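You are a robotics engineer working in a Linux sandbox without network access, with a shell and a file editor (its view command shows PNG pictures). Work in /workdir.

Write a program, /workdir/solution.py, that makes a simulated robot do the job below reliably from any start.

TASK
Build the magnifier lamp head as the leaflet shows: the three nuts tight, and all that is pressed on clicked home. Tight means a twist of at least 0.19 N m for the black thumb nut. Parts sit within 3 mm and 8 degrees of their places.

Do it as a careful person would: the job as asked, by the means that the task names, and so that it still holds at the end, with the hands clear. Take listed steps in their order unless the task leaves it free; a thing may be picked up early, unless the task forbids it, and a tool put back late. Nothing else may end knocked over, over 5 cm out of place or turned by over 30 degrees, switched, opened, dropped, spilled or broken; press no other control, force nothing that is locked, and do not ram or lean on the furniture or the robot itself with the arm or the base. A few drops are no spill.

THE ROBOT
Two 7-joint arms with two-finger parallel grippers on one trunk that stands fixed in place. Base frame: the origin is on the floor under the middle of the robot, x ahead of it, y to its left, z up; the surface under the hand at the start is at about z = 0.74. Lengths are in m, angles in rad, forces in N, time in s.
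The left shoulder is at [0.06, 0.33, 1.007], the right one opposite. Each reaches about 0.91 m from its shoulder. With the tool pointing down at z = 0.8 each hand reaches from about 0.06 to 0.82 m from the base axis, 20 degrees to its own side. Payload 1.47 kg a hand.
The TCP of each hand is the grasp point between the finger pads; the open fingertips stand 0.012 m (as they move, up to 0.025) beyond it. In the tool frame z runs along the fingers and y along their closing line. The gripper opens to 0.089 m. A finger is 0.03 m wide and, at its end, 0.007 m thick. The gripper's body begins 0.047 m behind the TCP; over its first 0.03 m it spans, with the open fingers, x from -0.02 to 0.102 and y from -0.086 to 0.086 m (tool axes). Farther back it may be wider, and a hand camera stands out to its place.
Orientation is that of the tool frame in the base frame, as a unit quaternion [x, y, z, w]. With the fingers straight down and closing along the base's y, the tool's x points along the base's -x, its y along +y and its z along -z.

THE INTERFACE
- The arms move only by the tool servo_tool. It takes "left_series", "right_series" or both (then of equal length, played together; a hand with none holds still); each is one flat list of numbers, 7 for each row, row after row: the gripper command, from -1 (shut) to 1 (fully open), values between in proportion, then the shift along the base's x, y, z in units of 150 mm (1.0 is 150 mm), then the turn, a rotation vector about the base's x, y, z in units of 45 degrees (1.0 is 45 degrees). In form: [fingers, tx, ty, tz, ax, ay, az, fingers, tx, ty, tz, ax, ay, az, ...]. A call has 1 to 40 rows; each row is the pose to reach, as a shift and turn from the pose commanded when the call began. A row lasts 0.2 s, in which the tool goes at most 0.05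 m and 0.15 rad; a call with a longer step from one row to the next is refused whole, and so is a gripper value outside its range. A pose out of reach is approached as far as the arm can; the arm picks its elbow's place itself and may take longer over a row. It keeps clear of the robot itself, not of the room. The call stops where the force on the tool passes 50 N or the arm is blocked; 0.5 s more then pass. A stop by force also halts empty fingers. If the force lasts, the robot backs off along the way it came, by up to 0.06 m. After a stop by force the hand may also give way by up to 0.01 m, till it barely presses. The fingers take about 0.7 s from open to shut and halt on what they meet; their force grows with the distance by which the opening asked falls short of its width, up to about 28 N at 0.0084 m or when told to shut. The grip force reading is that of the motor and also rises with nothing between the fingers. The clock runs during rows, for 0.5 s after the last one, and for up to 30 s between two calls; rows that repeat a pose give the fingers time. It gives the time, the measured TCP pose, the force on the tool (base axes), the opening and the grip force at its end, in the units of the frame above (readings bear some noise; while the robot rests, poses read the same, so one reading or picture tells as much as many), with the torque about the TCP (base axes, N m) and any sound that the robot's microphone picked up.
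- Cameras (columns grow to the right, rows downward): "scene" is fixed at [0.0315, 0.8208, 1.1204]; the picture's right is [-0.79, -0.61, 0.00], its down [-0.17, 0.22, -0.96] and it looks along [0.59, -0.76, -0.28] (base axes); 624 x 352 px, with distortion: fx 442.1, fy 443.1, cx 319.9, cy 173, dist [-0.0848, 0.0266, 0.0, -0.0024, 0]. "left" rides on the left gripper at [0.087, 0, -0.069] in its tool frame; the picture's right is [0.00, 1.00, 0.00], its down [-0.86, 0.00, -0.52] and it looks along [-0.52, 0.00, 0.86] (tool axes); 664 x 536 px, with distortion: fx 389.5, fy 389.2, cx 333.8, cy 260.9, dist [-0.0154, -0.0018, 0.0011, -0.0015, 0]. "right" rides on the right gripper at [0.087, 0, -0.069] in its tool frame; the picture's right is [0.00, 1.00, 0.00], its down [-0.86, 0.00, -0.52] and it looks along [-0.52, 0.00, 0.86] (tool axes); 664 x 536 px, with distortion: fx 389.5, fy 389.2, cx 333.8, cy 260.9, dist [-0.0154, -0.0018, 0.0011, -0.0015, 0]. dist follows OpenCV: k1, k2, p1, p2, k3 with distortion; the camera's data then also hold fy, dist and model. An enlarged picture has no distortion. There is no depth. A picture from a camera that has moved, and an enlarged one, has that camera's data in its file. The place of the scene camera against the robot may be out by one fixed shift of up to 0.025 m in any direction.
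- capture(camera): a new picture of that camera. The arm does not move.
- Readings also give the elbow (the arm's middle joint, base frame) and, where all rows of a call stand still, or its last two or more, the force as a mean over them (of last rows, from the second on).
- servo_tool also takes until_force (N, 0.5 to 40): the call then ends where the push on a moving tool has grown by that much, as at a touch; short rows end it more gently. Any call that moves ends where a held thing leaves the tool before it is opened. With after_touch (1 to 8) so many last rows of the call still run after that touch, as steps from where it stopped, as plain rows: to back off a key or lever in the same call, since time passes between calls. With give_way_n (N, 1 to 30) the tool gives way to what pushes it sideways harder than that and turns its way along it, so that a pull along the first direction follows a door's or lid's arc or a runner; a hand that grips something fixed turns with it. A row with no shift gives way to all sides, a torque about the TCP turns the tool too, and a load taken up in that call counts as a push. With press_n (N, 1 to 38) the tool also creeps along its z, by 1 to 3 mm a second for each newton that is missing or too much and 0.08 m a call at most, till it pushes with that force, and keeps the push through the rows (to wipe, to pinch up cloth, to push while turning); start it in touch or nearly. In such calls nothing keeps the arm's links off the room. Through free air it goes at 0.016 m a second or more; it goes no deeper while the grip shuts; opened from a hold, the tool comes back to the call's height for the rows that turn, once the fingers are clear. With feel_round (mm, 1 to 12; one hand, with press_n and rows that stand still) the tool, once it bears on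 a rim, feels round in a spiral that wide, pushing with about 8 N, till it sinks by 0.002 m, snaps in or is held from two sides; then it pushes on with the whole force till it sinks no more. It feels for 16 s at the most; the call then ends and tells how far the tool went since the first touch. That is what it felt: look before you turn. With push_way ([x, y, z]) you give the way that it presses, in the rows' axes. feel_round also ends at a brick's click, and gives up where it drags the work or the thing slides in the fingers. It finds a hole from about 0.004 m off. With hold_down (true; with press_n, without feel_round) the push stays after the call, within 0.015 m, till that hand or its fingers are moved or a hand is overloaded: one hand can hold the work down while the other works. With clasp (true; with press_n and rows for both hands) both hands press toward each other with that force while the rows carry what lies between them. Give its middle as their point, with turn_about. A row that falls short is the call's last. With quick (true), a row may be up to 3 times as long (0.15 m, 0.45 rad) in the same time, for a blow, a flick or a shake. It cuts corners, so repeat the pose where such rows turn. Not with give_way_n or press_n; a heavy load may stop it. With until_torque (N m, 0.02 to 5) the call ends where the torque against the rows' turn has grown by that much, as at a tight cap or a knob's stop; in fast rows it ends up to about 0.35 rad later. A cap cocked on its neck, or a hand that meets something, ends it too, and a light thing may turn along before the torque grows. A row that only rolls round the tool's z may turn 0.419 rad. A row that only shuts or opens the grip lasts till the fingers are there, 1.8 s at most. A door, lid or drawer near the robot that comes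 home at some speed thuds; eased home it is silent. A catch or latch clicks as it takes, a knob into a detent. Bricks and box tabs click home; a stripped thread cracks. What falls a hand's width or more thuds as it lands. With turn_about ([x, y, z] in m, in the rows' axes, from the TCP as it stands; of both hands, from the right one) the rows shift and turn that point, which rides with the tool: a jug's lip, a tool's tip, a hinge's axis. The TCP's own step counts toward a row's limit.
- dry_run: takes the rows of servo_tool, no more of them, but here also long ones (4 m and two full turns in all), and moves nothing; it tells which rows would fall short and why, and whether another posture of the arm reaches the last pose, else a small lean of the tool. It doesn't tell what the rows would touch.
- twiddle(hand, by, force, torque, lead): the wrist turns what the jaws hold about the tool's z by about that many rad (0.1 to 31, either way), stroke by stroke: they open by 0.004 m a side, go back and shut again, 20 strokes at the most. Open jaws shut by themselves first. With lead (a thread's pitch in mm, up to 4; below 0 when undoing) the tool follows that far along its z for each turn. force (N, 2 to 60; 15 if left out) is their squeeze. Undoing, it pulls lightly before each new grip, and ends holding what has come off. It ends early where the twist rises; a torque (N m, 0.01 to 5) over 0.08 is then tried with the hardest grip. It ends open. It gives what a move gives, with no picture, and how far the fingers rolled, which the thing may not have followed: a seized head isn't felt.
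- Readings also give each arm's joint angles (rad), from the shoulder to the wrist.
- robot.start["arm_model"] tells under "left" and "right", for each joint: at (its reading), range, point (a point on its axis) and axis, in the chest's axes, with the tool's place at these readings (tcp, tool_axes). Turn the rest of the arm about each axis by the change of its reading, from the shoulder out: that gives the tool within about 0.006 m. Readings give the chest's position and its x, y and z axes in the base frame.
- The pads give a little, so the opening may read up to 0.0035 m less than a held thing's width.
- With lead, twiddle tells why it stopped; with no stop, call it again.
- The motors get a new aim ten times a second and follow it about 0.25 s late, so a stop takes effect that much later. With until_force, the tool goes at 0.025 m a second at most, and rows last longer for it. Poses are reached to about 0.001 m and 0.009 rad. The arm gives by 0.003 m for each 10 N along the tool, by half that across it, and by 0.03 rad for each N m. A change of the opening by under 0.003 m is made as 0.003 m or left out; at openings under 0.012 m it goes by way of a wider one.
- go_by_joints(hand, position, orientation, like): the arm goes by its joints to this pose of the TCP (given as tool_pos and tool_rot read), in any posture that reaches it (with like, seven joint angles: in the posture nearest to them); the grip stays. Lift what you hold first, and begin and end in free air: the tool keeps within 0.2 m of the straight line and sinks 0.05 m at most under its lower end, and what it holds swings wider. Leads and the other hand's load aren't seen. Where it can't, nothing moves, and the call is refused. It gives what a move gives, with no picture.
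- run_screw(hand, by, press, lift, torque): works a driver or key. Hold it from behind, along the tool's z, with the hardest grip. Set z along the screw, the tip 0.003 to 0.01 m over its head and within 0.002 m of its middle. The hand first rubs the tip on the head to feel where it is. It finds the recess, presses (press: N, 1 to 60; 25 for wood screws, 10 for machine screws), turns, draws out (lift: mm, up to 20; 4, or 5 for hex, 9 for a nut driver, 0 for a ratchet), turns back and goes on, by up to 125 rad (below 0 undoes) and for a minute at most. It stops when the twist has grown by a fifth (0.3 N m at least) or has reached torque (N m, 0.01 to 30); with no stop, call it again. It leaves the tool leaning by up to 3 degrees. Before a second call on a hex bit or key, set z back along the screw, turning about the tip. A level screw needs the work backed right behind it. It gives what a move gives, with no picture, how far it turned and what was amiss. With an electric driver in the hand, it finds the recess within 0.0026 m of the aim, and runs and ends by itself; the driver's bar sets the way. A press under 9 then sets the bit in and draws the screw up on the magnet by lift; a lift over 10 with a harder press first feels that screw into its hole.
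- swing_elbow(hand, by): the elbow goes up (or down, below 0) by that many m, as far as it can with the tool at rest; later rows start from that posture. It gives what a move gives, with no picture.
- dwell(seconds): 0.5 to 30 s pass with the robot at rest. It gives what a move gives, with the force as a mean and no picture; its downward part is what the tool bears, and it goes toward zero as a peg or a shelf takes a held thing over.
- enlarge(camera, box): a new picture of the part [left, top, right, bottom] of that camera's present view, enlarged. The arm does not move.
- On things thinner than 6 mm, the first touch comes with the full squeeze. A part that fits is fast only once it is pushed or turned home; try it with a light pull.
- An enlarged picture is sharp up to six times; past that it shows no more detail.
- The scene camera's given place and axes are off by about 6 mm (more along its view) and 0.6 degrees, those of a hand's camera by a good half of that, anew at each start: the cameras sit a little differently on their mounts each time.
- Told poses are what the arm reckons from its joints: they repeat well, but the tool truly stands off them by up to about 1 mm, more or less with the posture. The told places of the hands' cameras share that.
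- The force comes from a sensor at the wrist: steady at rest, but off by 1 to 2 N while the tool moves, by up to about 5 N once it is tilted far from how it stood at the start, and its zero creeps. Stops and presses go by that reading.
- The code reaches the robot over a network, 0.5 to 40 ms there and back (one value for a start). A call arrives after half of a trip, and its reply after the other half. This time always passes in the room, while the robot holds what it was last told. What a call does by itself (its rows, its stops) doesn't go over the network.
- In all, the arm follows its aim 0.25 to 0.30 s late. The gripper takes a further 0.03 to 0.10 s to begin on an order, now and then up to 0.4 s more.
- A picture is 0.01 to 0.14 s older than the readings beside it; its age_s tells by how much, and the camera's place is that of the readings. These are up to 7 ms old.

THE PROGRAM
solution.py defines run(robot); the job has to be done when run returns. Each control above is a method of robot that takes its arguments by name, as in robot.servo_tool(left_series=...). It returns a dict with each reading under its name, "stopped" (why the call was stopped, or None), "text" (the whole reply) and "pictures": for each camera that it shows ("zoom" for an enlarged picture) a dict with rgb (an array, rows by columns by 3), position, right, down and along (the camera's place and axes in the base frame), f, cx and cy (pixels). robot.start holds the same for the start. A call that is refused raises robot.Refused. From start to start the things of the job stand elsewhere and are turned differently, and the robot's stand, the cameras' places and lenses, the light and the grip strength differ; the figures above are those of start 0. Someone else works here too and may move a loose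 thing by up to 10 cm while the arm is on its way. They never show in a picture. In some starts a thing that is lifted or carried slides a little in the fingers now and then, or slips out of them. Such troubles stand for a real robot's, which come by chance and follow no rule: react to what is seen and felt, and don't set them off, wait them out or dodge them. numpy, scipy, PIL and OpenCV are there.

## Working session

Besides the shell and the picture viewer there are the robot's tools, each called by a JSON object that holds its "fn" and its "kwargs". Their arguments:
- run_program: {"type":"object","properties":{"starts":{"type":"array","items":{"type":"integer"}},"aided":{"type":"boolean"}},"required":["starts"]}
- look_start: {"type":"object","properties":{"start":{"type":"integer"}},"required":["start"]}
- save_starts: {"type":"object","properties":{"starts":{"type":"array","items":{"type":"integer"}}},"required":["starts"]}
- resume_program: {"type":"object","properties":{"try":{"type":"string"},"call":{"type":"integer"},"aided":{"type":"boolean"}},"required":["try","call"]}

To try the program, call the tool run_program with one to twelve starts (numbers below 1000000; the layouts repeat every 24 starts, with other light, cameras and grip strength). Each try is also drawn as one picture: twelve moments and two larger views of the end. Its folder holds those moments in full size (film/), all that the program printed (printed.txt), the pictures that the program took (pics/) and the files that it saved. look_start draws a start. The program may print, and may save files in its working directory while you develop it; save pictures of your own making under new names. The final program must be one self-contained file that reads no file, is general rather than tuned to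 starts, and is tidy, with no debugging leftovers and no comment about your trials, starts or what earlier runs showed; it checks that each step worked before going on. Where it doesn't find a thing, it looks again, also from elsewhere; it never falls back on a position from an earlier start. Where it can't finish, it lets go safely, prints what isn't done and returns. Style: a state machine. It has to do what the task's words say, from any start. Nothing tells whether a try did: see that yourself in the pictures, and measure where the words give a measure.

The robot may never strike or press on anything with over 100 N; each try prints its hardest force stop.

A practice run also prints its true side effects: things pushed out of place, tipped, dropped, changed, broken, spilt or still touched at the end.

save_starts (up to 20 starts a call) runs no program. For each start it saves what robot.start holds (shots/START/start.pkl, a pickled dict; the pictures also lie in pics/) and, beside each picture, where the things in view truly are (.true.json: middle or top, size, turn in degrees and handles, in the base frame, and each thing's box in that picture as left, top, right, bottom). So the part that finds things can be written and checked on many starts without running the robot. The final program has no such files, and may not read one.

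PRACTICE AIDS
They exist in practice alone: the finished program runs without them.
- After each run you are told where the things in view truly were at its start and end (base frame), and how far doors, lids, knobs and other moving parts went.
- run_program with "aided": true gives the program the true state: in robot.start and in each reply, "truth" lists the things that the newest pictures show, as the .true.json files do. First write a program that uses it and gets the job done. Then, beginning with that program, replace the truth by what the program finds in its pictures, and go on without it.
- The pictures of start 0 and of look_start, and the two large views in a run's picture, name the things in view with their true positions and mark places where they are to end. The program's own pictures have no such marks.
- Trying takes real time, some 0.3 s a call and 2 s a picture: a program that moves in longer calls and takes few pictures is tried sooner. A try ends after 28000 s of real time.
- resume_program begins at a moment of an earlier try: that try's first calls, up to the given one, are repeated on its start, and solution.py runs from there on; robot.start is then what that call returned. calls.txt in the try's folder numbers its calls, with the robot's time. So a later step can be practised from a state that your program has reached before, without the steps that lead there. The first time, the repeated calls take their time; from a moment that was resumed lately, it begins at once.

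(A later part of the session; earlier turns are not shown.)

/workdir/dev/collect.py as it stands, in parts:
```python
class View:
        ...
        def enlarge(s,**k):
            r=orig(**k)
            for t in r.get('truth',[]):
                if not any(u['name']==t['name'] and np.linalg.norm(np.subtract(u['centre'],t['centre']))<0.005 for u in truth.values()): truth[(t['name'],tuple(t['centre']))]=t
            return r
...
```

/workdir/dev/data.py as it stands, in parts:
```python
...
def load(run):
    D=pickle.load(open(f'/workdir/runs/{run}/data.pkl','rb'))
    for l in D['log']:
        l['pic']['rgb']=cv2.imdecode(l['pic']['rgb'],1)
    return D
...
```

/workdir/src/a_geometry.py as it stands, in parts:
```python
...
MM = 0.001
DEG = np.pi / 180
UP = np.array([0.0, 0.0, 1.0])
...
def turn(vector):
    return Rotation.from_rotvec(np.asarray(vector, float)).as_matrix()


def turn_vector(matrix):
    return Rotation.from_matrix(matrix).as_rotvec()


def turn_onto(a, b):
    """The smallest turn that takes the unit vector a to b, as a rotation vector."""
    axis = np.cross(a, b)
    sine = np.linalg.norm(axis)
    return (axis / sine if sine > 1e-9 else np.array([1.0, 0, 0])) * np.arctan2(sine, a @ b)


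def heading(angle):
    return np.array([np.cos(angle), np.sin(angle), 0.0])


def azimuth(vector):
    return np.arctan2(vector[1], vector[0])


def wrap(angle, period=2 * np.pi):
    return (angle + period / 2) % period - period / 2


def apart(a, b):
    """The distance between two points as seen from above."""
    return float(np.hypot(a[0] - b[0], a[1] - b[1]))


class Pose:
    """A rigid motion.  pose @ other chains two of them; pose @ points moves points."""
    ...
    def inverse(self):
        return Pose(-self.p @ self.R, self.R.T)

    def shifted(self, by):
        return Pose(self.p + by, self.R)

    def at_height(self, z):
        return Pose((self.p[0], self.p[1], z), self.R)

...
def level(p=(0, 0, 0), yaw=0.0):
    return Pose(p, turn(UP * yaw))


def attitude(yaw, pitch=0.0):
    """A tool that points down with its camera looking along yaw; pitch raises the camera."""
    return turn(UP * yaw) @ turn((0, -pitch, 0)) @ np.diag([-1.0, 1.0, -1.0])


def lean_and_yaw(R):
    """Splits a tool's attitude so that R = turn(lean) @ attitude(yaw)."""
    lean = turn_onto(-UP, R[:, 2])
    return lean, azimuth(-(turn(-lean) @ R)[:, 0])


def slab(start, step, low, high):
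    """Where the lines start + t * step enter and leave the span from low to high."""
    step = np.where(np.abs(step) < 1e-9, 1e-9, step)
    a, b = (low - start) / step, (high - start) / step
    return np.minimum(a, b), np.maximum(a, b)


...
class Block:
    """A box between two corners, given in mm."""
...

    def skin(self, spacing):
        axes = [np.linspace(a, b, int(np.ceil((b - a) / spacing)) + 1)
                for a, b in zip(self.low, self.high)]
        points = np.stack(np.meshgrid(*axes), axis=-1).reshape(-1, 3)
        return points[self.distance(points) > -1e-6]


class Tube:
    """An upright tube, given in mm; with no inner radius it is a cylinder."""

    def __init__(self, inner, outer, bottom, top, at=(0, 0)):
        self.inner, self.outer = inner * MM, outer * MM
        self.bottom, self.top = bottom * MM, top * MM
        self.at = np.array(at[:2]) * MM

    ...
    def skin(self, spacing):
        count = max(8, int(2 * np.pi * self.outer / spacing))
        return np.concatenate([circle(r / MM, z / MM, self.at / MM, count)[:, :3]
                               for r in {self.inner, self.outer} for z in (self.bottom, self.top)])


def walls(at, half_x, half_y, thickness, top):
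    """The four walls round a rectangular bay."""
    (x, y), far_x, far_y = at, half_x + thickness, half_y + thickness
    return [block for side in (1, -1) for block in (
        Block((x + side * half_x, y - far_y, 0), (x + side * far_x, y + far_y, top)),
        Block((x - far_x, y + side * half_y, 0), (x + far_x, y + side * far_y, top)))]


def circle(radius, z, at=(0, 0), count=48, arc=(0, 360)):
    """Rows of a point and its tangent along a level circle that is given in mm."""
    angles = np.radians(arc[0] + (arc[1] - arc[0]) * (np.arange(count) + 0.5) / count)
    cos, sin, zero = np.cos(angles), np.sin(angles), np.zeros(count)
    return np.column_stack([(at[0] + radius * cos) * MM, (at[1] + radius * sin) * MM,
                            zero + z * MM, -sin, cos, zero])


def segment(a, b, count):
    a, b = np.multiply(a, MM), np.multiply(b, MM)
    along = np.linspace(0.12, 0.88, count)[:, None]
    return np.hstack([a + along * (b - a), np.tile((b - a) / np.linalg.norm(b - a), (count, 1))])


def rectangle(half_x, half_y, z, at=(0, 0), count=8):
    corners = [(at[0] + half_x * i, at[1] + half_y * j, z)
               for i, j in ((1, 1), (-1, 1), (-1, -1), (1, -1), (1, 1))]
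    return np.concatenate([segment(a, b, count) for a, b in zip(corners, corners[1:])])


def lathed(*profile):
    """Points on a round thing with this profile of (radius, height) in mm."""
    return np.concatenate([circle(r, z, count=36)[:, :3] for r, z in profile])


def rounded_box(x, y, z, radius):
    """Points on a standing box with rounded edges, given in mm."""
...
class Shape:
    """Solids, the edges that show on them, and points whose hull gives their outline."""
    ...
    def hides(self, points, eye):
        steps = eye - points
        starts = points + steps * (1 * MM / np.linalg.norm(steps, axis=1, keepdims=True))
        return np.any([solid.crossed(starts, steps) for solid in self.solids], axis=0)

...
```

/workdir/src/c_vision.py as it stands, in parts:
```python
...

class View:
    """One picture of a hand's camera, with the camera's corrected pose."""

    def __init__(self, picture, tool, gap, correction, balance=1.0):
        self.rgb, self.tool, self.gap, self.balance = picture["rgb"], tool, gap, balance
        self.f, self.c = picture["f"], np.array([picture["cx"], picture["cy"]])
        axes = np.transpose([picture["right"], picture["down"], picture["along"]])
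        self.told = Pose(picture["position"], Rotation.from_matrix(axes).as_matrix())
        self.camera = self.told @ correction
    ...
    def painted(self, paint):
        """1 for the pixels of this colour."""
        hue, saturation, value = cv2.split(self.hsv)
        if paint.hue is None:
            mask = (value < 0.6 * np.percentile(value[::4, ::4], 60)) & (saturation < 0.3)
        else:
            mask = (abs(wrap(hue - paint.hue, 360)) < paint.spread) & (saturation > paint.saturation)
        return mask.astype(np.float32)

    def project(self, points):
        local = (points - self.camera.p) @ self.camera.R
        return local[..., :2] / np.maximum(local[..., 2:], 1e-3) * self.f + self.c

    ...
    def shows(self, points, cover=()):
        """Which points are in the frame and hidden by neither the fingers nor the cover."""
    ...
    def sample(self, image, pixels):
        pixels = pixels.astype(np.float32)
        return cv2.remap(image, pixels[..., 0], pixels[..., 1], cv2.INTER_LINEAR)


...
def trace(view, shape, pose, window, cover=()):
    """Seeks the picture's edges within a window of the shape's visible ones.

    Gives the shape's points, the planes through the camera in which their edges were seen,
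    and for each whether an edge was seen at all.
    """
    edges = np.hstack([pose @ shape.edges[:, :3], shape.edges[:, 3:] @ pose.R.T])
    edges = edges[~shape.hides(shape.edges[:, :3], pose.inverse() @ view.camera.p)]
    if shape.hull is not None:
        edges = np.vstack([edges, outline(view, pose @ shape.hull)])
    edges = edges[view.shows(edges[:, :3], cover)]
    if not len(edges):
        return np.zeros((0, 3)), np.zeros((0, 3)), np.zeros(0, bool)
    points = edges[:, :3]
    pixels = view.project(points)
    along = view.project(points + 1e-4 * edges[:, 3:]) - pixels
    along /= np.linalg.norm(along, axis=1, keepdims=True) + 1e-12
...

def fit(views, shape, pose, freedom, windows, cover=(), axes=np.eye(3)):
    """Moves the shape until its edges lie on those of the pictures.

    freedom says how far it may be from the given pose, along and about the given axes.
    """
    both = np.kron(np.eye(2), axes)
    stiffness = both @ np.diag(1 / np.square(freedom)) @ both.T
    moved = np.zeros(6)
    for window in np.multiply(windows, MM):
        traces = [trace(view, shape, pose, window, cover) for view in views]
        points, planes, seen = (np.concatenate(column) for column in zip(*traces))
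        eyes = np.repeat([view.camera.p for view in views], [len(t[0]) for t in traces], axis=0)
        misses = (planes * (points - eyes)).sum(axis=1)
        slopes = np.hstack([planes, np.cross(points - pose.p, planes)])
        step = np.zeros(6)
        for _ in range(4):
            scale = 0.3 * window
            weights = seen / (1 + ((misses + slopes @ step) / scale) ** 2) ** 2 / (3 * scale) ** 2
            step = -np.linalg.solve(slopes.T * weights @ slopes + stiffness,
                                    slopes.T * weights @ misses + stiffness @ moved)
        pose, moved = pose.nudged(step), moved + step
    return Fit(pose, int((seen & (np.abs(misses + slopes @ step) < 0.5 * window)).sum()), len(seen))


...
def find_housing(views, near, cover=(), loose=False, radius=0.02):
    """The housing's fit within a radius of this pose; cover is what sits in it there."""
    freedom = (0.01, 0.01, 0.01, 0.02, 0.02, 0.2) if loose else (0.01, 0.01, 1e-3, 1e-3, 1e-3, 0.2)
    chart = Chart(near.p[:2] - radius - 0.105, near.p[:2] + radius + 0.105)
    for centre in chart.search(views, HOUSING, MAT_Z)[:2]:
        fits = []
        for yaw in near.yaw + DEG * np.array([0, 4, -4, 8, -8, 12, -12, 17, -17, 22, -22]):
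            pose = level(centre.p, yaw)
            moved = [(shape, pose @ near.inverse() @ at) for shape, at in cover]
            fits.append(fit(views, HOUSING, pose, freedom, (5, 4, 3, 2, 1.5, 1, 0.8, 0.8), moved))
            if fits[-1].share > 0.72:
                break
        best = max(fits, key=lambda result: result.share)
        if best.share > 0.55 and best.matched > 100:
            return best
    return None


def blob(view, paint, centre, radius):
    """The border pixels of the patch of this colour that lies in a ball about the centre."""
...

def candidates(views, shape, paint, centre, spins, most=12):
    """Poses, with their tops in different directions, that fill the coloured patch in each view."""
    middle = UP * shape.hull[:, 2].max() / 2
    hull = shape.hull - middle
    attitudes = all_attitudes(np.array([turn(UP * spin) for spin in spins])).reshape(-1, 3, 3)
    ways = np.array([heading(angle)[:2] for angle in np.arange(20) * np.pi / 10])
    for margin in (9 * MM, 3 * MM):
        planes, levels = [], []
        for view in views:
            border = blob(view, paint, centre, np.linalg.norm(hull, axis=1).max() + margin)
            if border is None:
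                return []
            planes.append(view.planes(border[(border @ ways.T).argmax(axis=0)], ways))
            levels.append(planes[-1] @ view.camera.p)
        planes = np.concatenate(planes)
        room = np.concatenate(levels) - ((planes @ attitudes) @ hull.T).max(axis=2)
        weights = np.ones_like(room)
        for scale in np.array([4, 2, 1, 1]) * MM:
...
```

```bash
cd /workdir; sed -n '/^def run/,$p' runs/011_start0/solution.py | cut -c1-220 | head -30; cut -c1-170 runs/011_start0/printed.txt | tail -22; python3 -c "
import pickle,numpy as np
S=pickle.load(open('shots/0/start.pkl','rb'))
for s in('left','right'): print(s,np.degrees(S['arm_model'][s]['range']).round(0).tolist())
for n in (0,3,9,13,16,19):
    S=pickle.load(open(f'shots/{n}/start.pkl','rb')); print(n,S['left_tool_pos'],S['right_tool_pos'],S['left_tool_rot'],S['chest position'])
"
```

```text
def run(robot):
    L,a=hands(robot); a.g=-1
    a.upd(robot.capture(camera='right'))
    print(a.S['right_joint angles'],tr(a))
    for k in range(9):
        j=a.S['right_joint angles'][6]
        a.grip(0.031)
        roll(a,-(j+2.95))
        a.move([0.5758,0.0050,max(0.8222-0.001*k,0.8205)],hold=0)
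        a.grip(0); g=a.gap; p=a.pos
        r=roll(a,5.8,-0.0009 if k<2 else 0,until_torque=0.2)
        print(k,p,g,'->',a.pos,a.F,a.S['right_torque'],a.S['right_joint angles'][6],a.S['time_s'],tr(a),a.extra())
        if r['stopped']: break
    a.grip(0.034); a.rel([0,0,0.04]); a.travel(H+[-0.07,-0.02,0.07],ori(-20,25)); a.zoom(H+[0,0,0.035],0.07); print(tr(a))
[0.553, 0.648, -0.005, 1.571, 0.01, 0.944, -2.091] [('clamp', [0.731, -0.132, 0.756], -90.0, 0), ('black', [0.573, -0.008, 0.798], -100.0, 0)]
0 [ 0.578  -0.0023  0.8209] 0.0248 -> [0.5761 0.003  0.8201] [ 1.9 -0.2  0.3] [-0.06, -0.1, 0.02] 2.484 148.4 [('clamp', [0.731, -0.132, 0.756], -90.0, 0), ('black', [0.5
1 [0.5757 0.0024 0.8206] 0.0244 -> [0.5759 0.0059 0.8198] [ 0.7 -1.1  0.6] [0.05, -0.05, -0.01] 2.84 157.9 [('clamp', [0.731, -0.132, 0.756], -90.0, 0), ('black', [0.573,
2 [0.5763 0.004  0.8204] 0.0244 -> [0.5765 0.0038 0.8195] [-0.3 -0.3  0.3] [-0.06, -0.13, 0.0] 2.841 167.8 [('clamp', [0.731, -0.132, 0.756], -90.0, 0), ('black', [0.574,
3 [0.576  0.0024 0.8215] 0.0248 -> [0.5757 0.0056 0.8205] [2.  2.4 0.1] [-0.08, -0.09, 0.02] 2.848 178.0 [('clamp', [0.731, -0.132, 0.756], -90.0, 0), ('black', [0.574, 0
4 [0.5751 0.0048 0.8201] 0.0244 -> [0.575  0.0051 0.8191] [-4.  -1.1  0.8] [0.19, 0.03, 0.02] 2.855 187.8 [('clamp', [0.731, -0.132, 0.756], -90.0, 0), ('black', [0.574, 
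5 [0.5766 0.0048 0.8208] 0.0244 -> [0.5762 0.0065 0.8197] [2.1 2.5 0.1] [-0.06, -0.12, 0.03] 2.848 197.6 [('clamp', [0.731, -0.132, 0.756], -90.0, 0), ('black', [0.575, 0
6 [0.5769 0.0055 0.8214] 0.0248 -> [0.5764 0.0058 0.8205] [-1.4  1.4  0. ] [0.16, 0.07, -0.02] 2.843 207.8 [('clamp', [0.731, -0.132, 0.756], -90.0, 0), ('black', [0.575,
7 [0.5757 0.005  0.8202] 0.0248 -> [0.576  0.0047 0.8197] [-0.5  1.6  0.6] [-0.11, -0.06, -0.1] -0.141 216.2 [('clamp', [0.731, -0.132, 0.756], -90.0, 0), ('black', [0.57
[('clamp', [0.731, -0.132, 0.756], -90.0, 0), ('black', [0.575, 0.005, 0.792], -78.0, 0)]
left [[-175.0, 175.0], [-116.0, 118.0], [-175.0, 175.0], [-3.0, 181.0], [-175.0, 175.0], [-95.0, 178.0], [-175.0, 175.0]]
right [[-175.0, 175.0], [-116.0, 118.0], [-175.0, 175.0], [-3.0, 181.0], [-175.0, 175.0], [-95.0, 178.0], [-175.0, 175.0]]
0 [0.4241, 0.1857, 1.007] [0.4475, -0.1183, 0.999] [0.0, 1.0, 0.0, 0.0] [0.0001, 0.0002, 1.0069]
3 [0.4681, 0.2573, 0.9973] [0.4415, -0.1385, 1.0273] [-0.001, 1.0, 0.0, 0.0] [0.0, -0.0003, 1.007]
9 [0.3632, 0.1439, 1.086] [0.3239, -0.632, 1.0939] [0.004, 1.0, 0.0, -0.001] [-0.0, 0.0001, 1.0071]
13 [0.3811, 0.0909, 1.0972] [0.4521, -0.3028, 0.9904] [-0.001, 1.0, 0.0, 0.0] [-0.0001, -0.0001, 1.007]
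16 [0.4611, 0.0313, 1.0134] [0.4346, -0.3093, 1.0239] [0.0, 1.0, 0.0, 0.0] [0.0001, -0.0001, 1.0071]
19 [0.3811, 0.0909, 1.0776] [0.4419, -0.3071, 1.0047] [0.0, 1.0, 0.0, 0.0] [-0.0001, 0.0001, 1.0069]
```

```bash
cd /workdir && cp -r src /tmp/src_old && python3 - <<'EOF'
import re
s=open('src/a_geometry.py').read()
old=s[s.index('def attitude('):s.index('def slab(')]
new='''def attitude(yaw, pitch=0.0):
    """A tool that points down, its camera on the side of yaw; pitch swings both that way."""
    return turn(UP * yaw) @ turn((0, -pitch, 0)) @ np.diag([1.0, -1.0, -1.0])


def lean_and_yaw(R):
    """Splits a tool's attitude so that R = turn(lean) @ attitude(yaw)."""
    lean = turn_onto(-UP, R[:, 2])
    return lean, azimuth((turn(-lean) @ R)[:, 0])


def pitch_of(R):
    return float(np.arctan2(R[2, 0], -R[2, 2]))


'''
s=s.replace(old,new)
s=s.replace('''    def skin(self, spacing):
        return np.concatenate([solid.skin(spacing) for solid in self.solids])''','''    def skin(self, spacing):
        return np.concatenate([solid.skin(spacing) for solid in self.solids])

    @functools.cached_property
    def points(self):
        return self.skin(4 * MM)

    @functools.cached_property
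    def middle(self):
        return UP * self.points[:, 2].max() / 2

    @functools.cached_property
    def radius(self):
        return float(np.linalg.norm(self.points - self.middle, axis=1).max())''')
open('src/a_geometry.py','w').write(s)
EOF
cat > src/b_parts.py <<'EOF'


# ---------------------------------------------------------------------------------------------
# The parts, in mm.  Each stands on its own origin; the housing's neck points along its x.
# ---------------------------------------------------------------------------------------------

STUDS = [60 * heading(angle * DEG)[:2] for angle in (0, 120, 240)]
SOCKETS = [84 * heading(angle * DEG)[:2] for angle in (30, 150, 270, 330, 90, 210)]
DRIVER_BAY, FUSE_BAY, HOOD_SEAT = (133.1, 0), (165.1, 0), (145, 0)

HOUSING = Shape(
    [Tube(38.8, 101.1, 0, 8), Tube(97.8, 101.1, 0, 27.9), Tube(46.6, 49, 0, 19.8),
     Block((98, -29, 0), (185, 29, 7.8)), Block((185, -14, 0), (207, 14, 20)),
     *walls(DRIVER_BAY, 14, 16.7, 2.2, 13), *walls(FUSE_BAY, 6.2, 9.8, 2.2, 13),
     *(Tube(0, 2.5, 0, 16.3, (x, y)) for x in (114, 176) for y in (-18.5, 18.5)),
     *(Tube(9.4, 11.9, 0, 14.5, at) for at in SOCKETS),
     *(Tube(0, 5.9, 0, 28.6, at) for at in STUDS), *(Tube(0, 3, 0, 46, at) for at in STUDS)],
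    [circle(101.1, 27.9, count=90), circle(97.8, 27.9, count=90), circle(97.8, 8, count=45),
     circle(38.8, 7.8, count=30), circle(49, 19.9, count=30),
     *(circle(r, z, at, count) for at in SOCKETS
       for r, z, count in ((11.9, 14.5, 12), (11.9, 8, 16), (9.4, 8, 16), (3.1, 8.1, 10))),
     *(segment((102, y, 7), (184, y, 7), 14) for y in (-28.9, 28.9)),
     *(rectangle(x + wall, y + wall, 8, at, 6) for wall in (0, 2.2)
       for x, y, at in ((14, 16.7, DRIVER_BAY), (6.2, 9.8, FUSE_BAY)))])


@dataclass(frozen=True)
class Paint:
    """A colour: hue and its spread in degrees, and ranges of saturation and of brightness.

    A brightness of 1 is that of the picture as a whole.
    """
    hue: float = 0.0
    spread: float = 181.0
    saturation: tuple = (0.0, 1.0)
    brightness: tuple = (0.0, np.inf)


BLACK = Paint(saturation=(0, 0.3), brightness=(0, 0.6))
PALE = Paint(saturation=(0, 0.25), brightness=(0.7, np.inf))
MAT_BLUE = Paint(213, 20, (0.25, 1))
MAT_RGB = np.array([76.0, 96.0, 121.0])


@dataclass
class Hold:
    """Where two fingers can take a part: between contacts that lie a width apart along an axis."""
    axis: np.ndarray
    width: float
    contacts: np.ndarray


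@dataclass(frozen=True)
class Round:
    """The body of a part that is taken across its diameter or by its ends."""
    radius: float
    bottom: float
    top: float

    def holds(self, up):
        line = np.linspace(self.bottom, self.top, 12)[:, None] * UP * MM
        spins = np.arange(12) * 15 * DEG if up[2] > 0.99 else [azimuth(up) + np.pi / 2]
        end = circle(0.4 * self.radius, self.top / 2, count=12)[:, :3]
        return [*(Hold(heading(spin), 2 * self.radius * MM, line) for spin in spins),
                Hold(UP, self.top * MM, end)]

    def reach(self, corner):
        """The middle between the fingers when the tool's x points along the part's x."""
        return 2 * self.radius * MM, np.array([corner[0], 0, corner[1]]) * MM


@dataclass(frozen=True)
class Box:
    """The body of a part that is taken by two opposite faces."""
    size: tuple

    def holds(self, up):
        size = np.multiply(self.size, MM)
        grid = np.array(list(itertools.product(np.linspace(-0.4, 0.4, 5), repeat=3))) * size
        return [Hold(axis, size[i], grid[grid[:, i] == 0] + UP * size / 2)
                for i, axis in enumerate(np.eye(3))]

    def reach(self, corner):
        return self.size[1] * MM, np.array([corner[0], 0, corner[1]]) * MM


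@dataclass(frozen=True)
class Ring:
    """The wall of a part that is pinched: the pads touch it as if it were this thick."""
    radius: float
    thickness: float
    bottom: float
    top: float

    def holds(self, up):
        patch = np.array([(self.radius, y, z) for y in (-12, 0, 12)
                          for z in np.linspace(self.bottom, self.top, 6)]) * MM
        return [Hold(heading(spin), self.thickness * MM, level(yaw=spin) @ patch)
                for spin in np.arange(24) * 15 * DEG]

    def reach(self, corner):
        return self.thickness * MM, np.array([corner[0], self.radius, corner[1]]) * MM


class Fixing(enum.Enum):
    LAID = enum.auto()
    SCREWED = enum.auto()
    PRESSED = enum.auto()
    PRESSED_BY_BOTH = enum.auto()


@dataclass(frozen=True, eq=False)
class Kind:
    """A kind of part.

    symmetry: how many turns about its z look and fit alike; 0 for a round part.
    grips: ways to hold it while it is put in, as the tool's pitch in degrees and the x and z
    of the fingertips' low corner on the part.
    """
    name: str
    shape: Shape
    paint: Paint
    body: object
    symmetry: int
    grips: tuple
    fixing: Fixing

    @property
    def small(self):
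        return self.shape.radius < 0.03


def bulb(name, paint):
    shape = Shape([Tube(0, 9, 0, 18.1)], [circle(6, 18.1, count=24)],
                  lathed((7.8, 0), (9, 1.2), (9, 17.05), (7.95, 18.1), (3, 18.5)))
    grips = (0, -10.5, 9), (0, -21.5, 9), (10, -21, 8), (20, -15, 8)
    return Kind(name, shape, paint, Round(9, 1.2, 17.5), 0, grips, Fixing.PRESSED)


CUSHION = Kind(
    "cushion ring",
    Shape([Tube(39.4, 45.1, 0, 9)], [circle(39.4, 9), circle(39.4, 0)],
          lathed((43.8, 0), (45.08, 1.3), (45.08, 8), (44.1, 9))),
    BLACK, Ring(40.5, 7.6, 0, 9), 0, ((0, -16, 4),), Fixing.LAID)
LENS = Kind(
    "magnifier lens",
    Shape([Tube(40.3, 45.07, 0, 15), Tube(0, 45, 0, 4)], [circle(40.3, 15), circle(45.07, 15)],
          lathed((45.07, 1.5), (45.07, 15))),
    PALE, Ring(41, 6.7, 4, 15), 0, ((0, -16, 8),), Fixing.LAID)
CLAMP = Kind(
    "clamp ring",
    Shape([Tube(40.35, 44.05, 0, 12.5), Tube(40.35, 48.8, 0, 2.4),
           *(Tube(3.55, 9.35, 0, 2.4, at) for at in STUDS)],
          [circle(40.35, 12.5), circle(44.05, 12.5), circle(40.35, 0),
           *(circle(3.55, 2.4, at, 16) for at in STUDS),
           *(circle(9.35, 2.4, at, 12, (angle - 80, angle + 80))
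             for at, angle in zip(STUDS, (0, 120, 240)))]),
    Paint(178, 16, (0.35, 1)), Ring(40.6, 5.6, 2.4, 12.5), 3, ((0, -16, 5),), Fixing.LAID)
NUT = Kind(
    "thumb nut",
    Shape([Tube(0, 12.33, 4.1, 14), Tube(0, 7.33, 0, 4.2)],
          [circle(3.23, 14, count=12), circle(7.33, 0, count=16), circle(12.33, 14, count=24),
           circle(12.33, 4.1, count=24)],
          lathed((7.33, 0), (12.33, 4.1), (12.33, 14))),
    BLACK, Round(12.2, 4.1, 14), 0, ((0, -16, 7),), Fixing.SCREWED)
YELLOW_BULB = bulb("yellow bulb unit", Paint(49, 11, (0.35, 1)))
PURPLE_BULB = bulb("purple bulb unit", Paint(265, 22, (0.2, 1)))
FUSE = Kind(
    "fuse",
    Shape([Block((-5.05, -9, 0), (5.05, 9, 19))],
          [circle(1.5, 19, (0, y), 10) for y in (-5, 5)], rounded_box(10.1, 18, 19, 1.2)),
    Paint(-6, 17, (0.3, 1)), Box((10.1, 18, 19)), 2,
    ((0, -16, 10), (15, -9, 9.5), (25, -8, 9), (35, -7, 8.5)), Fixing.PRESSED)
DRIVER = Kind(
    "lamp driver",
    Shape([Block((-13.05, -16, 0), (13.05, 16, 21.2))],
          [segment((-8, y + side, 21.2), (8, y + side, 21.2), 4)
           for y in (-9, -3, 3, 9) for side in (-1.1, 1.1)], rounded_box(26.1, 32, 21.2, 1.4)),
    Paint(123, 27, (0.22, 1)), Box((26.1, 32, 21.2)), 2,
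    ((0, -16, 11), (15, -11, 9), (25, -10, 8.5)), Fixing.PRESSED)
HOOD = Kind(
    "neck hood",
    Shape([Block((-37.4, -24.5, 0), (37.4, 24.5, 26)), Tube(0, 2.4, 0, 36.4)],
          [rectangle(37.4, 24.5, 26, count=12), rectangle(37.4, 24.5, 0, count=8)]),
    PALE, Box((74.8, 49, 26)), 2, ((0, -16, 12), (15, -14, 9), (25, -12, 7), (35, -10, 6)),
    Fixing.PRESSED)
KNOB = Kind(
    "dimmer knob",
    Shape([Tube(0, 10.8, 0, 15.4)], [circle(9, 15.4, count=24)],
          lathed((10.9, 0), (10.64, 13.8), (9, 15.4))),
    Paint(22, 8, (0.6, 1)), Round(10.7, 0.5, 14), 0,
    ((0, -16, 5), (15, -9, 3), (25, -7, 2.5), (35, -6, 2)), Fixing.PRESSED)
DIFFUSER = Kind(
    "diffuser ring",
    Shape([Tube(73.5, 76, 6, 19), Tube(73.5, 104.5, 6, 8.5), Tube(101.5, 104.5, 0, 8.5)],
          [circle(73.5, 19, count=72), circle(76, 19, count=72)],
          lathed((104.5, 0), (104.5, 8.5))),
    PALE, Ring(73.9, 4, 8.5, 19), 0, ((0, -16, 11),), Fixing.PRESSED_BY_BOTH)


@dataclass(frozen=True, eq=False)
class Seat:
    """A part's place in the housing.

    Its foot first meets something at the height mouth, has surely gone in below the height
    entered, and ends at the height home.
    """
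    kind: Kind
    at: tuple
    mouth: float
    entered: float
    home: float

    def pose(self, height=None):
        return Pose(np.array([*self.at, self.home if height is None else height]) * MM)


LEAFLET = [Seat(CUSHION, (0, 0), 19.8, 12, 8), Seat(LENS, (0, 0), 19.8, 18.6, 17),
           Seat(CLAMP, (0, 0), 46, 36, 32), *(Seat(NUT, at, 46, 43, 34.5) for at in STUDS),
           *(Seat(YELLOW_BULB, at, 14.5, 12.8, 8) for at in SOCKETS[:3]),
           *(Seat(PURPLE_BULB, at, 14.5, 12.8, 8) for at in SOCKETS[3:]),
           Seat(FUSE, FUSE_BAY, 13, 11.8, 8), Seat(DRIVER, DRIVER_BAY, 13, 11.8, 8),
           Seat(HOOD, HOOD_SEAT, 30, 13, 8), Seat(KNOB, HOOD_SEAT, 44.4, 42, 37),
           Seat(DIFFUSER, (0, 0), 28, 26, 22)]
KINDS = list(dict.fromkeys(seat.kind for seat in LEAFLET))
EOF
```

```text
(no output)
```

```bash
cd /workdir && python3 - <<'EOF'
s=open('src/c_vision.py').read()
def rep(a,b):
    global s
    assert s.count(a)==1,a
    s=s.replace(a,b)
rep(s[s.index('class View:'):s.index('    @functools.cached_property\n    def tone')],'''def camera_pose(picture):
    axes = np.transpose([picture["right"], picture["down"], picture["along"]])
    return Pose(picture["position"], Rotation.from_matrix(axes).as_matrix())


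@dataclass
class Camera:
    """A hand's camera: its told mount, the correction to that, and its white balance."""
    mount: Pose
    correction: Pose = field(default_factory=Pose)
    balance: object = 1.0


class View:
    """One picture of a hand's camera, with the camera's corrected pose."""

    def __init__(self, picture, camera, gap):
        self.rgb, self.gap, self.balance = picture["rgb"], gap, camera.balance
        self.f, self.c = picture["f"], np.array([picture["cx"], picture["cy"]])
        self.told = camera_pose(picture)
        self.camera = self.told @ camera.correction
        self.tool = self.told @ camera.mount.inverse()

''')
rep(s[s.index('        hue, saturation, value = cv2.split'):s.index('    def project(')],'''        hue, saturation, value = cv2.split(self.hsv)
        brightness = value / np.percentile(value[::4, ::4], 60)
        return ((abs(wrap(hue - paint.hue, 360)) < paint.spread)
                & (paint.saturation[0] <= saturation) & (saturation <= paint.saturation[1])
                & (paint.brightness[0] <= brightness) & (brightness <= paint.brightness[1])
                ).astype(np.float32)

''')
rep('''    edges = edges[~shape.hides(shape.edges[:, :3], pose.inverse() @ view.camera.p)]
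''','''    eye = pose.inverse() @ view.camera.p
    grazed = np.abs(eye[2] - shape.edges[:, 2]) < np.sin(10 * DEG) * np.linalg.norm(eye)
    edges = edges[~grazed & ~shape.hides(shape.edges[:, :3], eye)]
''')
rep('''def fit(views, shape, pose, freedom, windows, cover=(), axes=np.eye(3)):
    """Moves the shape until its edges lie on those of the pictures.

    freedom says how far it may be from the given pose, along and about the given axes.
    """''','''def best_of(fits):
    return max(fits, key=lambda result: result.merit, default=None)


def fit(views, shape, pose, freedom, windows, cover=(), axes=np.eye(3)):
    """Moves the shape until its edges lie on those of the pictures.

    freedom says how far it may be from the given pose, in mm along and in degrees about the
    given axes; windows are the widths in mm within which edges are sought, round after round.
    """
    freedom = np.multiply(freedom, [MM] * 3 + [DEG] * 3)''')
rep('''    freedom = (0.01, 0.01, 0.01, 0.02, 0.02, 0.2) if loose else (0.01, 0.01, 1e-3, 1e-3, 1e-3, 0.2)
''','''    freedom = (10, 10, 10, 1, 1, 12) if loose else (10, 10, 1, 0.1, 0.1, 12)
''')
rep('''    middle = UP * shape.hull[:, 2].max() / 2
    hull = shape.hull - middle
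''','''    shape, middle = kind.shape, kind.shape.middle
    hull = shape.hull - middle
    spins = np.arange(12 if kind.symmetry else 1) * 15 * DEG
''')
rep('def candidates(views, shape, paint, centre, spins, most=12):','def candidates(views, kind, centre, most=12):')
rep('blob(view, paint, centre, np.linalg','blob(view, kind.paint, centre, np.linalg')
s+='''

def recognise_small(views, kind, centre, cover):
    """The fit of a small part near this point, in whatever attitude it lies."""
    def fitted(pose):
        return fit(views, kind.shape, pose, (5, 5, 5, 17, 17, 17), (2, 1.5, 1, 0.7, 0.7), cover)

    best = best_of(map(fitted, candidates(views, kind, centre)))
    if best is None:
        return None
    middle = kind.shape.middle
    turns = [turn((angle * DEG, 0, 0)) for angle in (0, 180, *[90, -90] * bool(kind.symmetry))]
    return best_of(fitted(best.pose @ Pose(middle - R @ middle, R)) for R in turns)


def paint_share(views, kind, pose):
    """How much of the part's top has the part's colour in the pictures, were it at this pose."""
    points = pose @ kind.shape.solids[0].lid()
    samples = np.concatenate([view.sample(view.painted(kind.paint), view.project(points)[None])[0]
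                              [view.shows(points)] for view in views])
    return samples.mean() if len(samples) else 0.0


def recognise_large(views, kind, poses, cover):
    """The best fit of a large part that has its colour, starting from these poses."""
    spins = np.arange(12) * 10 * DEG if kind.symmetry == 3 else [0.0]
    fits = [best_of(fit(views, kind.shape, pose @ level(yaw=spin), (6, 6, 4, 3, 3, 10),
                        (5, 4, 3, 2, 1.5, 1, 0.8, 0.8), cover) for spin in spins) for pose in poses]
    return best_of(result for result in fits if paint_share(views, kind, result.pose) > 0.5)
'''
open('src/c_vision.py','w').write(s)
s=open('src/a_geometry.py').read()
rep('''        return points[self.distance(points) > -1e-6]
''','''        return points[self.distance(points) > -1e-6]

    def lid(self):
        return rectangle(*(0.7 * self.high[:2] / MM), self.high[2] / MM)[:, :3]
''')
rep('''                               for r in {self.inner, self.outer} for z in (self.bottom, self.top)])
''','''                               for r in {self.inner, self.outer} for z in (self.bottom, self.top)])

    def lid(self):
        return circle((self.inner + self.outer) / 2 / MM, self.top / MM)[:, :3]
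''')
open('src/a_geometry.py','w').write(s)
EOF
cat > src/d_arm.py <<'EOF'


# ---------------------------------------------------------------------------------------------
# The arms
# ---------------------------------------------------------------------------------------------

WIDE_OPEN = 0.0888
TRAVEL_Z = 0.862
WRIST_BEHIND = 0.2468
WRIST_ASIDE = 0.076
WRIST_REACH = 0.649
TWIST_LIMIT = 175 * DEG


class Trouble(Exception):
    """A move or a look did not come out as it had to."""


class Arm:
    """One arm with its gripper and its camera."""

    def __init__(self, robot, side, readings):
        self.robot, self.side, self.readings = robot, side, readings
        self.sign = 1 if side == "left" else -1
        chest = Pose(readings["chest position"], np.transpose(readings["chest axes"]))
        self.shoulder = chest @ readings["arm_model"][side]["point"][0]
        picture = readings["pictures"][side]
        self.camera = Camera(self.pose.inverse() @ camera_pose(picture))
        self.frame = View(picture, self.camera, self.gap)
        self.opening = WIDE_OPEN
        self.stopped = None
        self.snapped = False
        self.at_rest = True

    def reading(self, name):
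        return np.array(self.readings[f"{self.side}_{name}"], float)

    @property
    def pose(self):
        rotation = Rotation.from_quat(self.reading("tool_rot"))
        return Pose(self.reading("tool_pos"), rotation.as_matrix())

    @property
    def gap(self):
        return float(self.reading("finger_gap"))

    @property
    def force(self):
        return self.reading("contact_force")

    @property
    def twist(self):
        """The last joint's angle, counted anticlockwise from above."""
        return self.sign * float(self.reading("joint angles")[6])

    # What the arm can reach

    def wrist(self, pose):
        return pose.p - WRIST_BEHIND * pose.R[:, 2] - self.shoulder

    def slack(self, pose):
        """How much farther the arm could stretch with the tool at this pose."""
        along, out = pose.R[:, 2], self.wrist(pose)
        across = np.linalg.norm(out - (out @ along) * along)
        return WRIST_REACH - np.hypot(across - WRIST_ASIDE, out @ along)

    def neutral_yaw(self, pose):
        """About the yaw at which the last joint stands in the middle of its range."""
        forearm = heading(azimuth(self.wrist(pose))) - 0.3 * UP
        return azimuth(turn(-lean_and_yaw(pose.R)[0]) @ forearm)

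    def twist_at(self, pose):
        return wrap(lean_and_yaw(pose.R)[1] - self.neutral_yaw(pose))

    def comfort(self, pose):
        """At least 0 where the pose is in reach; 1 where it is far from all limits."""
        return min(1.0, (self.slack(pose) - 4 * MM) / 0.04,
                   (np.hypot(*self.wrist(pose)[:2]) - 0.1) / 0.1,
                   (TWIST_LIMIT - 15 * DEG - abs(self.twist_at(pose))) / (40 * DEG))

    def can_reach(self, goals):
        """Asks the robot whether the hand can travel to these poses one after the other."""
        corners = [self.pose, self.overhead(self.pose)]
        for goal in goals:
            corners += [self.overhead(goal), goal, self.overhead(goal)]
        path = self.path(corners[:-1], stride=0.3, swing=0.8)[:40]
        try:
            reply = self.robot.dry_run(**self.series(path, self.pose))
        except self.robot.Refused:
            return False
        return "fall short" not in reply["text"]

    # Paths

    def overhead(self, pose):
        """The nearest pose in reach at the height for travelling."""
        if pose.p[2] >= TRAVEL_Z:
            return pose
        raised = pose.at_height(TRAVEL_Z)
        return raised.shifted(heading(azimuth(self.wrist(pose)))
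                              * min(self.slack(raised) - min(self.slack(pose), 8 * MM), 0))

    def path(self, corners, stride=0.045, swing=0.14):
        """Poses from corner to corner, turning the way that keeps the last joint in its range."""
        poses, twist = [], self.twist
        for a, b in zip(corners, corners[1:]):
            (lean_a, yaw_a), (lean_b, yaw_b) = lean_and_yaw(a.R), lean_and_yaw(b.R)
            swivel = wrap(self.neutral_yaw(b) - self.neutral_yaw(a))
            roll = wrap(twist + yaw_b - yaw_a - swivel) - twist + swivel
            twist += roll - swivel
            count = max(np.linalg.norm(b.p - a.p) / stride,
                        np.hypot(1.2 * np.linalg.norm(lean_b - lean_a), roll) / swing, 1)
            poses += [Pose(a.p + t * (b.p - a.p),
                           turn(lean_a + t * (lean_b - lean_a)) @ attitude(yaw_a + t * roll))
                      for t in np.linspace(0, 1, int(np.ceil(count)) + 1)[1:]]
        return poses

    def rows(self, steps):
        fingers = float(np.clip(2 * self.opening / WIDE_OPEN - 1, -1, 1))
        return {f"{self.side}_series": [float(value) for shift, rotation in steps for value in
                                        (fingers, *(shift / 0.15), *(rotation / (np.pi / 4)))]}

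    def still(self, rows):
        return self.rows([(np.zeros(3), np.zeros(3))] * rows)

    def series(self, path, start):
        return self.rows([(pose.p - start.p, turn_vector(pose.R @ start.R.T)) for pose in path])

    # Moves

    def servo(self, series, **options):
        reply = self.robot.servo_tool(**series, **options)
        self.readings.update(reply)
        self.stopped, self.at_rest = reply["stopped"], False
        self.listen(reply)

    def listen(self, reply):
        heard = reply["text"].partition("heard")[2].partition("\n")[0]
        self.snapped = self.snapped or "snap" in heard or "click" in heard

    def rest(self):
        """Waits until the arm stands still, so that readings and pictures agree."""
        if not self.at_rest:
            reply = self.robot.dwell(seconds=0.5)
            self.readings.update(reply)
            self.listen(reply)
            self.at_rest = True

    def follow(self, path, **options):
        """Runs a path in calls of at most 40 rows and less than half a turn each."""
        start = self.pose
        while path:
            turns = [np.linalg.norm(turn_vector(pose.R @ start.R.T)) for pose in path[:40]]
            count = next((i for i, angle in enumerate(turns) if angle > 2.9), len(turns))
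            self.servo(self.series(path[:count], start), **options)
            if self.stopped:
                return
            start, path = path[count - 1], path[count:]

    def move(self, goal, stride=0.045, **options):
        self.follow(self.path([self.pose, goal], stride), **options)

    def shift(self, by, stride=0.045, **options):
        self.move(self.pose.shifted(by), stride, **options)

    def miss(self, goal):
        return (np.linalg.norm(goal.p - self.pose.p),
                np.linalg.norm(turn_vector(goal.R @ self.pose.R.T)))

    def expect(self, goal):
        distance, angle = self.miss(goal)
        if self.stopped or distance > 0.02 or angle > 0.1:
            raise Trouble(f"the {self.side} hand did not get where it was sent")

    def rise(self):
        """Goes up to the height for travelling, straight up at first."""
        here = self.pose
        if here.p[2] < TRAVEL_Z - 4 * MM:
            clear = here.at_height(min(here.p[2] + 0.025, TRAVEL_Z))
            self.follow(self.path([here, clear], 0.013) + self.path([clear, self.overhead(here)]))
            self.expect(self.overhead(here))

    def travel(self, goal):
        """Up, across at a safe height, and down to the goal."""
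        self.rise()
        self.move(self.overhead(goal))
        self.expect(self.overhead(goal))
        if goal.p[2] < TRAVEL_Z:
            self.move(goal)
            self.expect(goal)

    def settle(self, goal, within=0.3 * MM):
        """Corrects the tool's place until it is this near to the goal, as seen from above."""
        for attempt in range(7):
            self.rest()
            off = apart(self.pose.p, goal.p) - within - attempt * 0.04 * MM
            distance, angle = self.miss(goal)
            if off < 0 and distance < within + 0.7 * MM and angle < 0.6 * DEG:
                return
            self.move(goal)
        if distance > 3 * MM or angle > 2 * DEG:
            raise Trouble(f"the {self.side} hand does not settle")

    def approach(self, goal, stride=4 * MM):
        """Goes to a pose close to things, and stops at once if it touches any."""
        for _ in range(3):
            self.move(goal, stride, until_force=5)
            if not self.stopped:
                return
        if self.miss(goal)[0] > 1.5 * MM:
            raise Trouble(f"something is in the way of the {self.side} hand")

    def touch_down(self, depth, force):
        """Sinks by this much at the most, until the tool meets this force."""
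        self.shift(-UP * depth, 1.5 * MM, until_force=force)
        self.rest()

    def unload(self):
        """Lifts the tool until it no longer presses."""
        self.shift(UP * (max(self.force[2], 0) * 0.45 * MM + 0.5 * MM))

    def grip(self, opening):
        self.opening = opening
        self.servo(self.still(1))

    def roll(self, angle, sink=0.0, pace=0.41, **options):
        """Turns the tool about its own axis; above 0 is anticlockwise as seen from above."""
        axis = self.pose.R[:, 2]
        parts = np.linspace(0, 1, int(np.ceil(abs(angle) / pace)) + 1)[1:]
        if len(parts):
            self.servo(self.rows([(axis * sink * t, -axis * angle * t) for t in parts]), **options)

    def park(self):
        home = self.shoulder + (0.25, 0.12 * self.sign, 0.0)
        if np.linalg.norm(self.pose.p - home) > 0.02:
            twist = np.clip(self.twist, -100 * DEG, 100 * DEG)
            self.travel(Pose(home, attitude(azimuth(home - self.shoulder) + twist)))

    # Looks

    def look(self, centre=None, radius=None):
        """A picture of the whole view, or an enlarged one of a ball about this centre."""
        self.rest()
        frame = self.frame
        height, width = frame.rgb.shape[:2]
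        box = np.array([0.0, 0.0, width, height])
        if centre is not None:
            point = (self.pose @ self.camera.mount @ self.camera.correction).inverse() @ centre
            half = np.minimum(frame.f * radius / point[2] * np.array([width / height, 1]),
                              box[2:] / 2)
            middle = np.clip(point[:2] / point[2] * frame.f + frame.c, half, box[2:] - half)
            box = np.concatenate([middle - half, middle + half])
        reply = self.robot.enlarge(camera=self.side, box=[int(round(edge)) for edge in box])
        return View(reply["pictures"]["zoom"], self.camera, self.gap)

    def vantage(self, point, twist, distance):
        """A pose in reach whose tool axis runs through the point, leaning as little as it can."""
        outward = azimuth(point - self.shoulder)
        for lean in np.arange(0, 50, 4) * DEG:
            R = turn(np.cross(heading(outward), UP) * lean) @ attitude(outward + twist)
            pose = Pose(point - distance * R[:, 2], R)
            if self.slack(pose.at_height(max(pose.p[2], TRAVEL_Z))) > 12 * MM:
                break
        return pose

    def look_round(self, point, radius, distance=0.085, twists=(-115, 0, 115)):
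        """Enlarged pictures of a point from several sides."""
        twists = np.multiply(twists, DEG)[::1 if self.twist < 0 else -1]
        self.opening = WIDE_OPEN
        self.travel(self.vantage(point, twists[0], distance))
        views = [self.look(point, radius)]
        for step in np.diff(twists):
            self.roll(step)
            views.append(self.look(point, radius))
        return views
EOF
```

```text
(no output)
```

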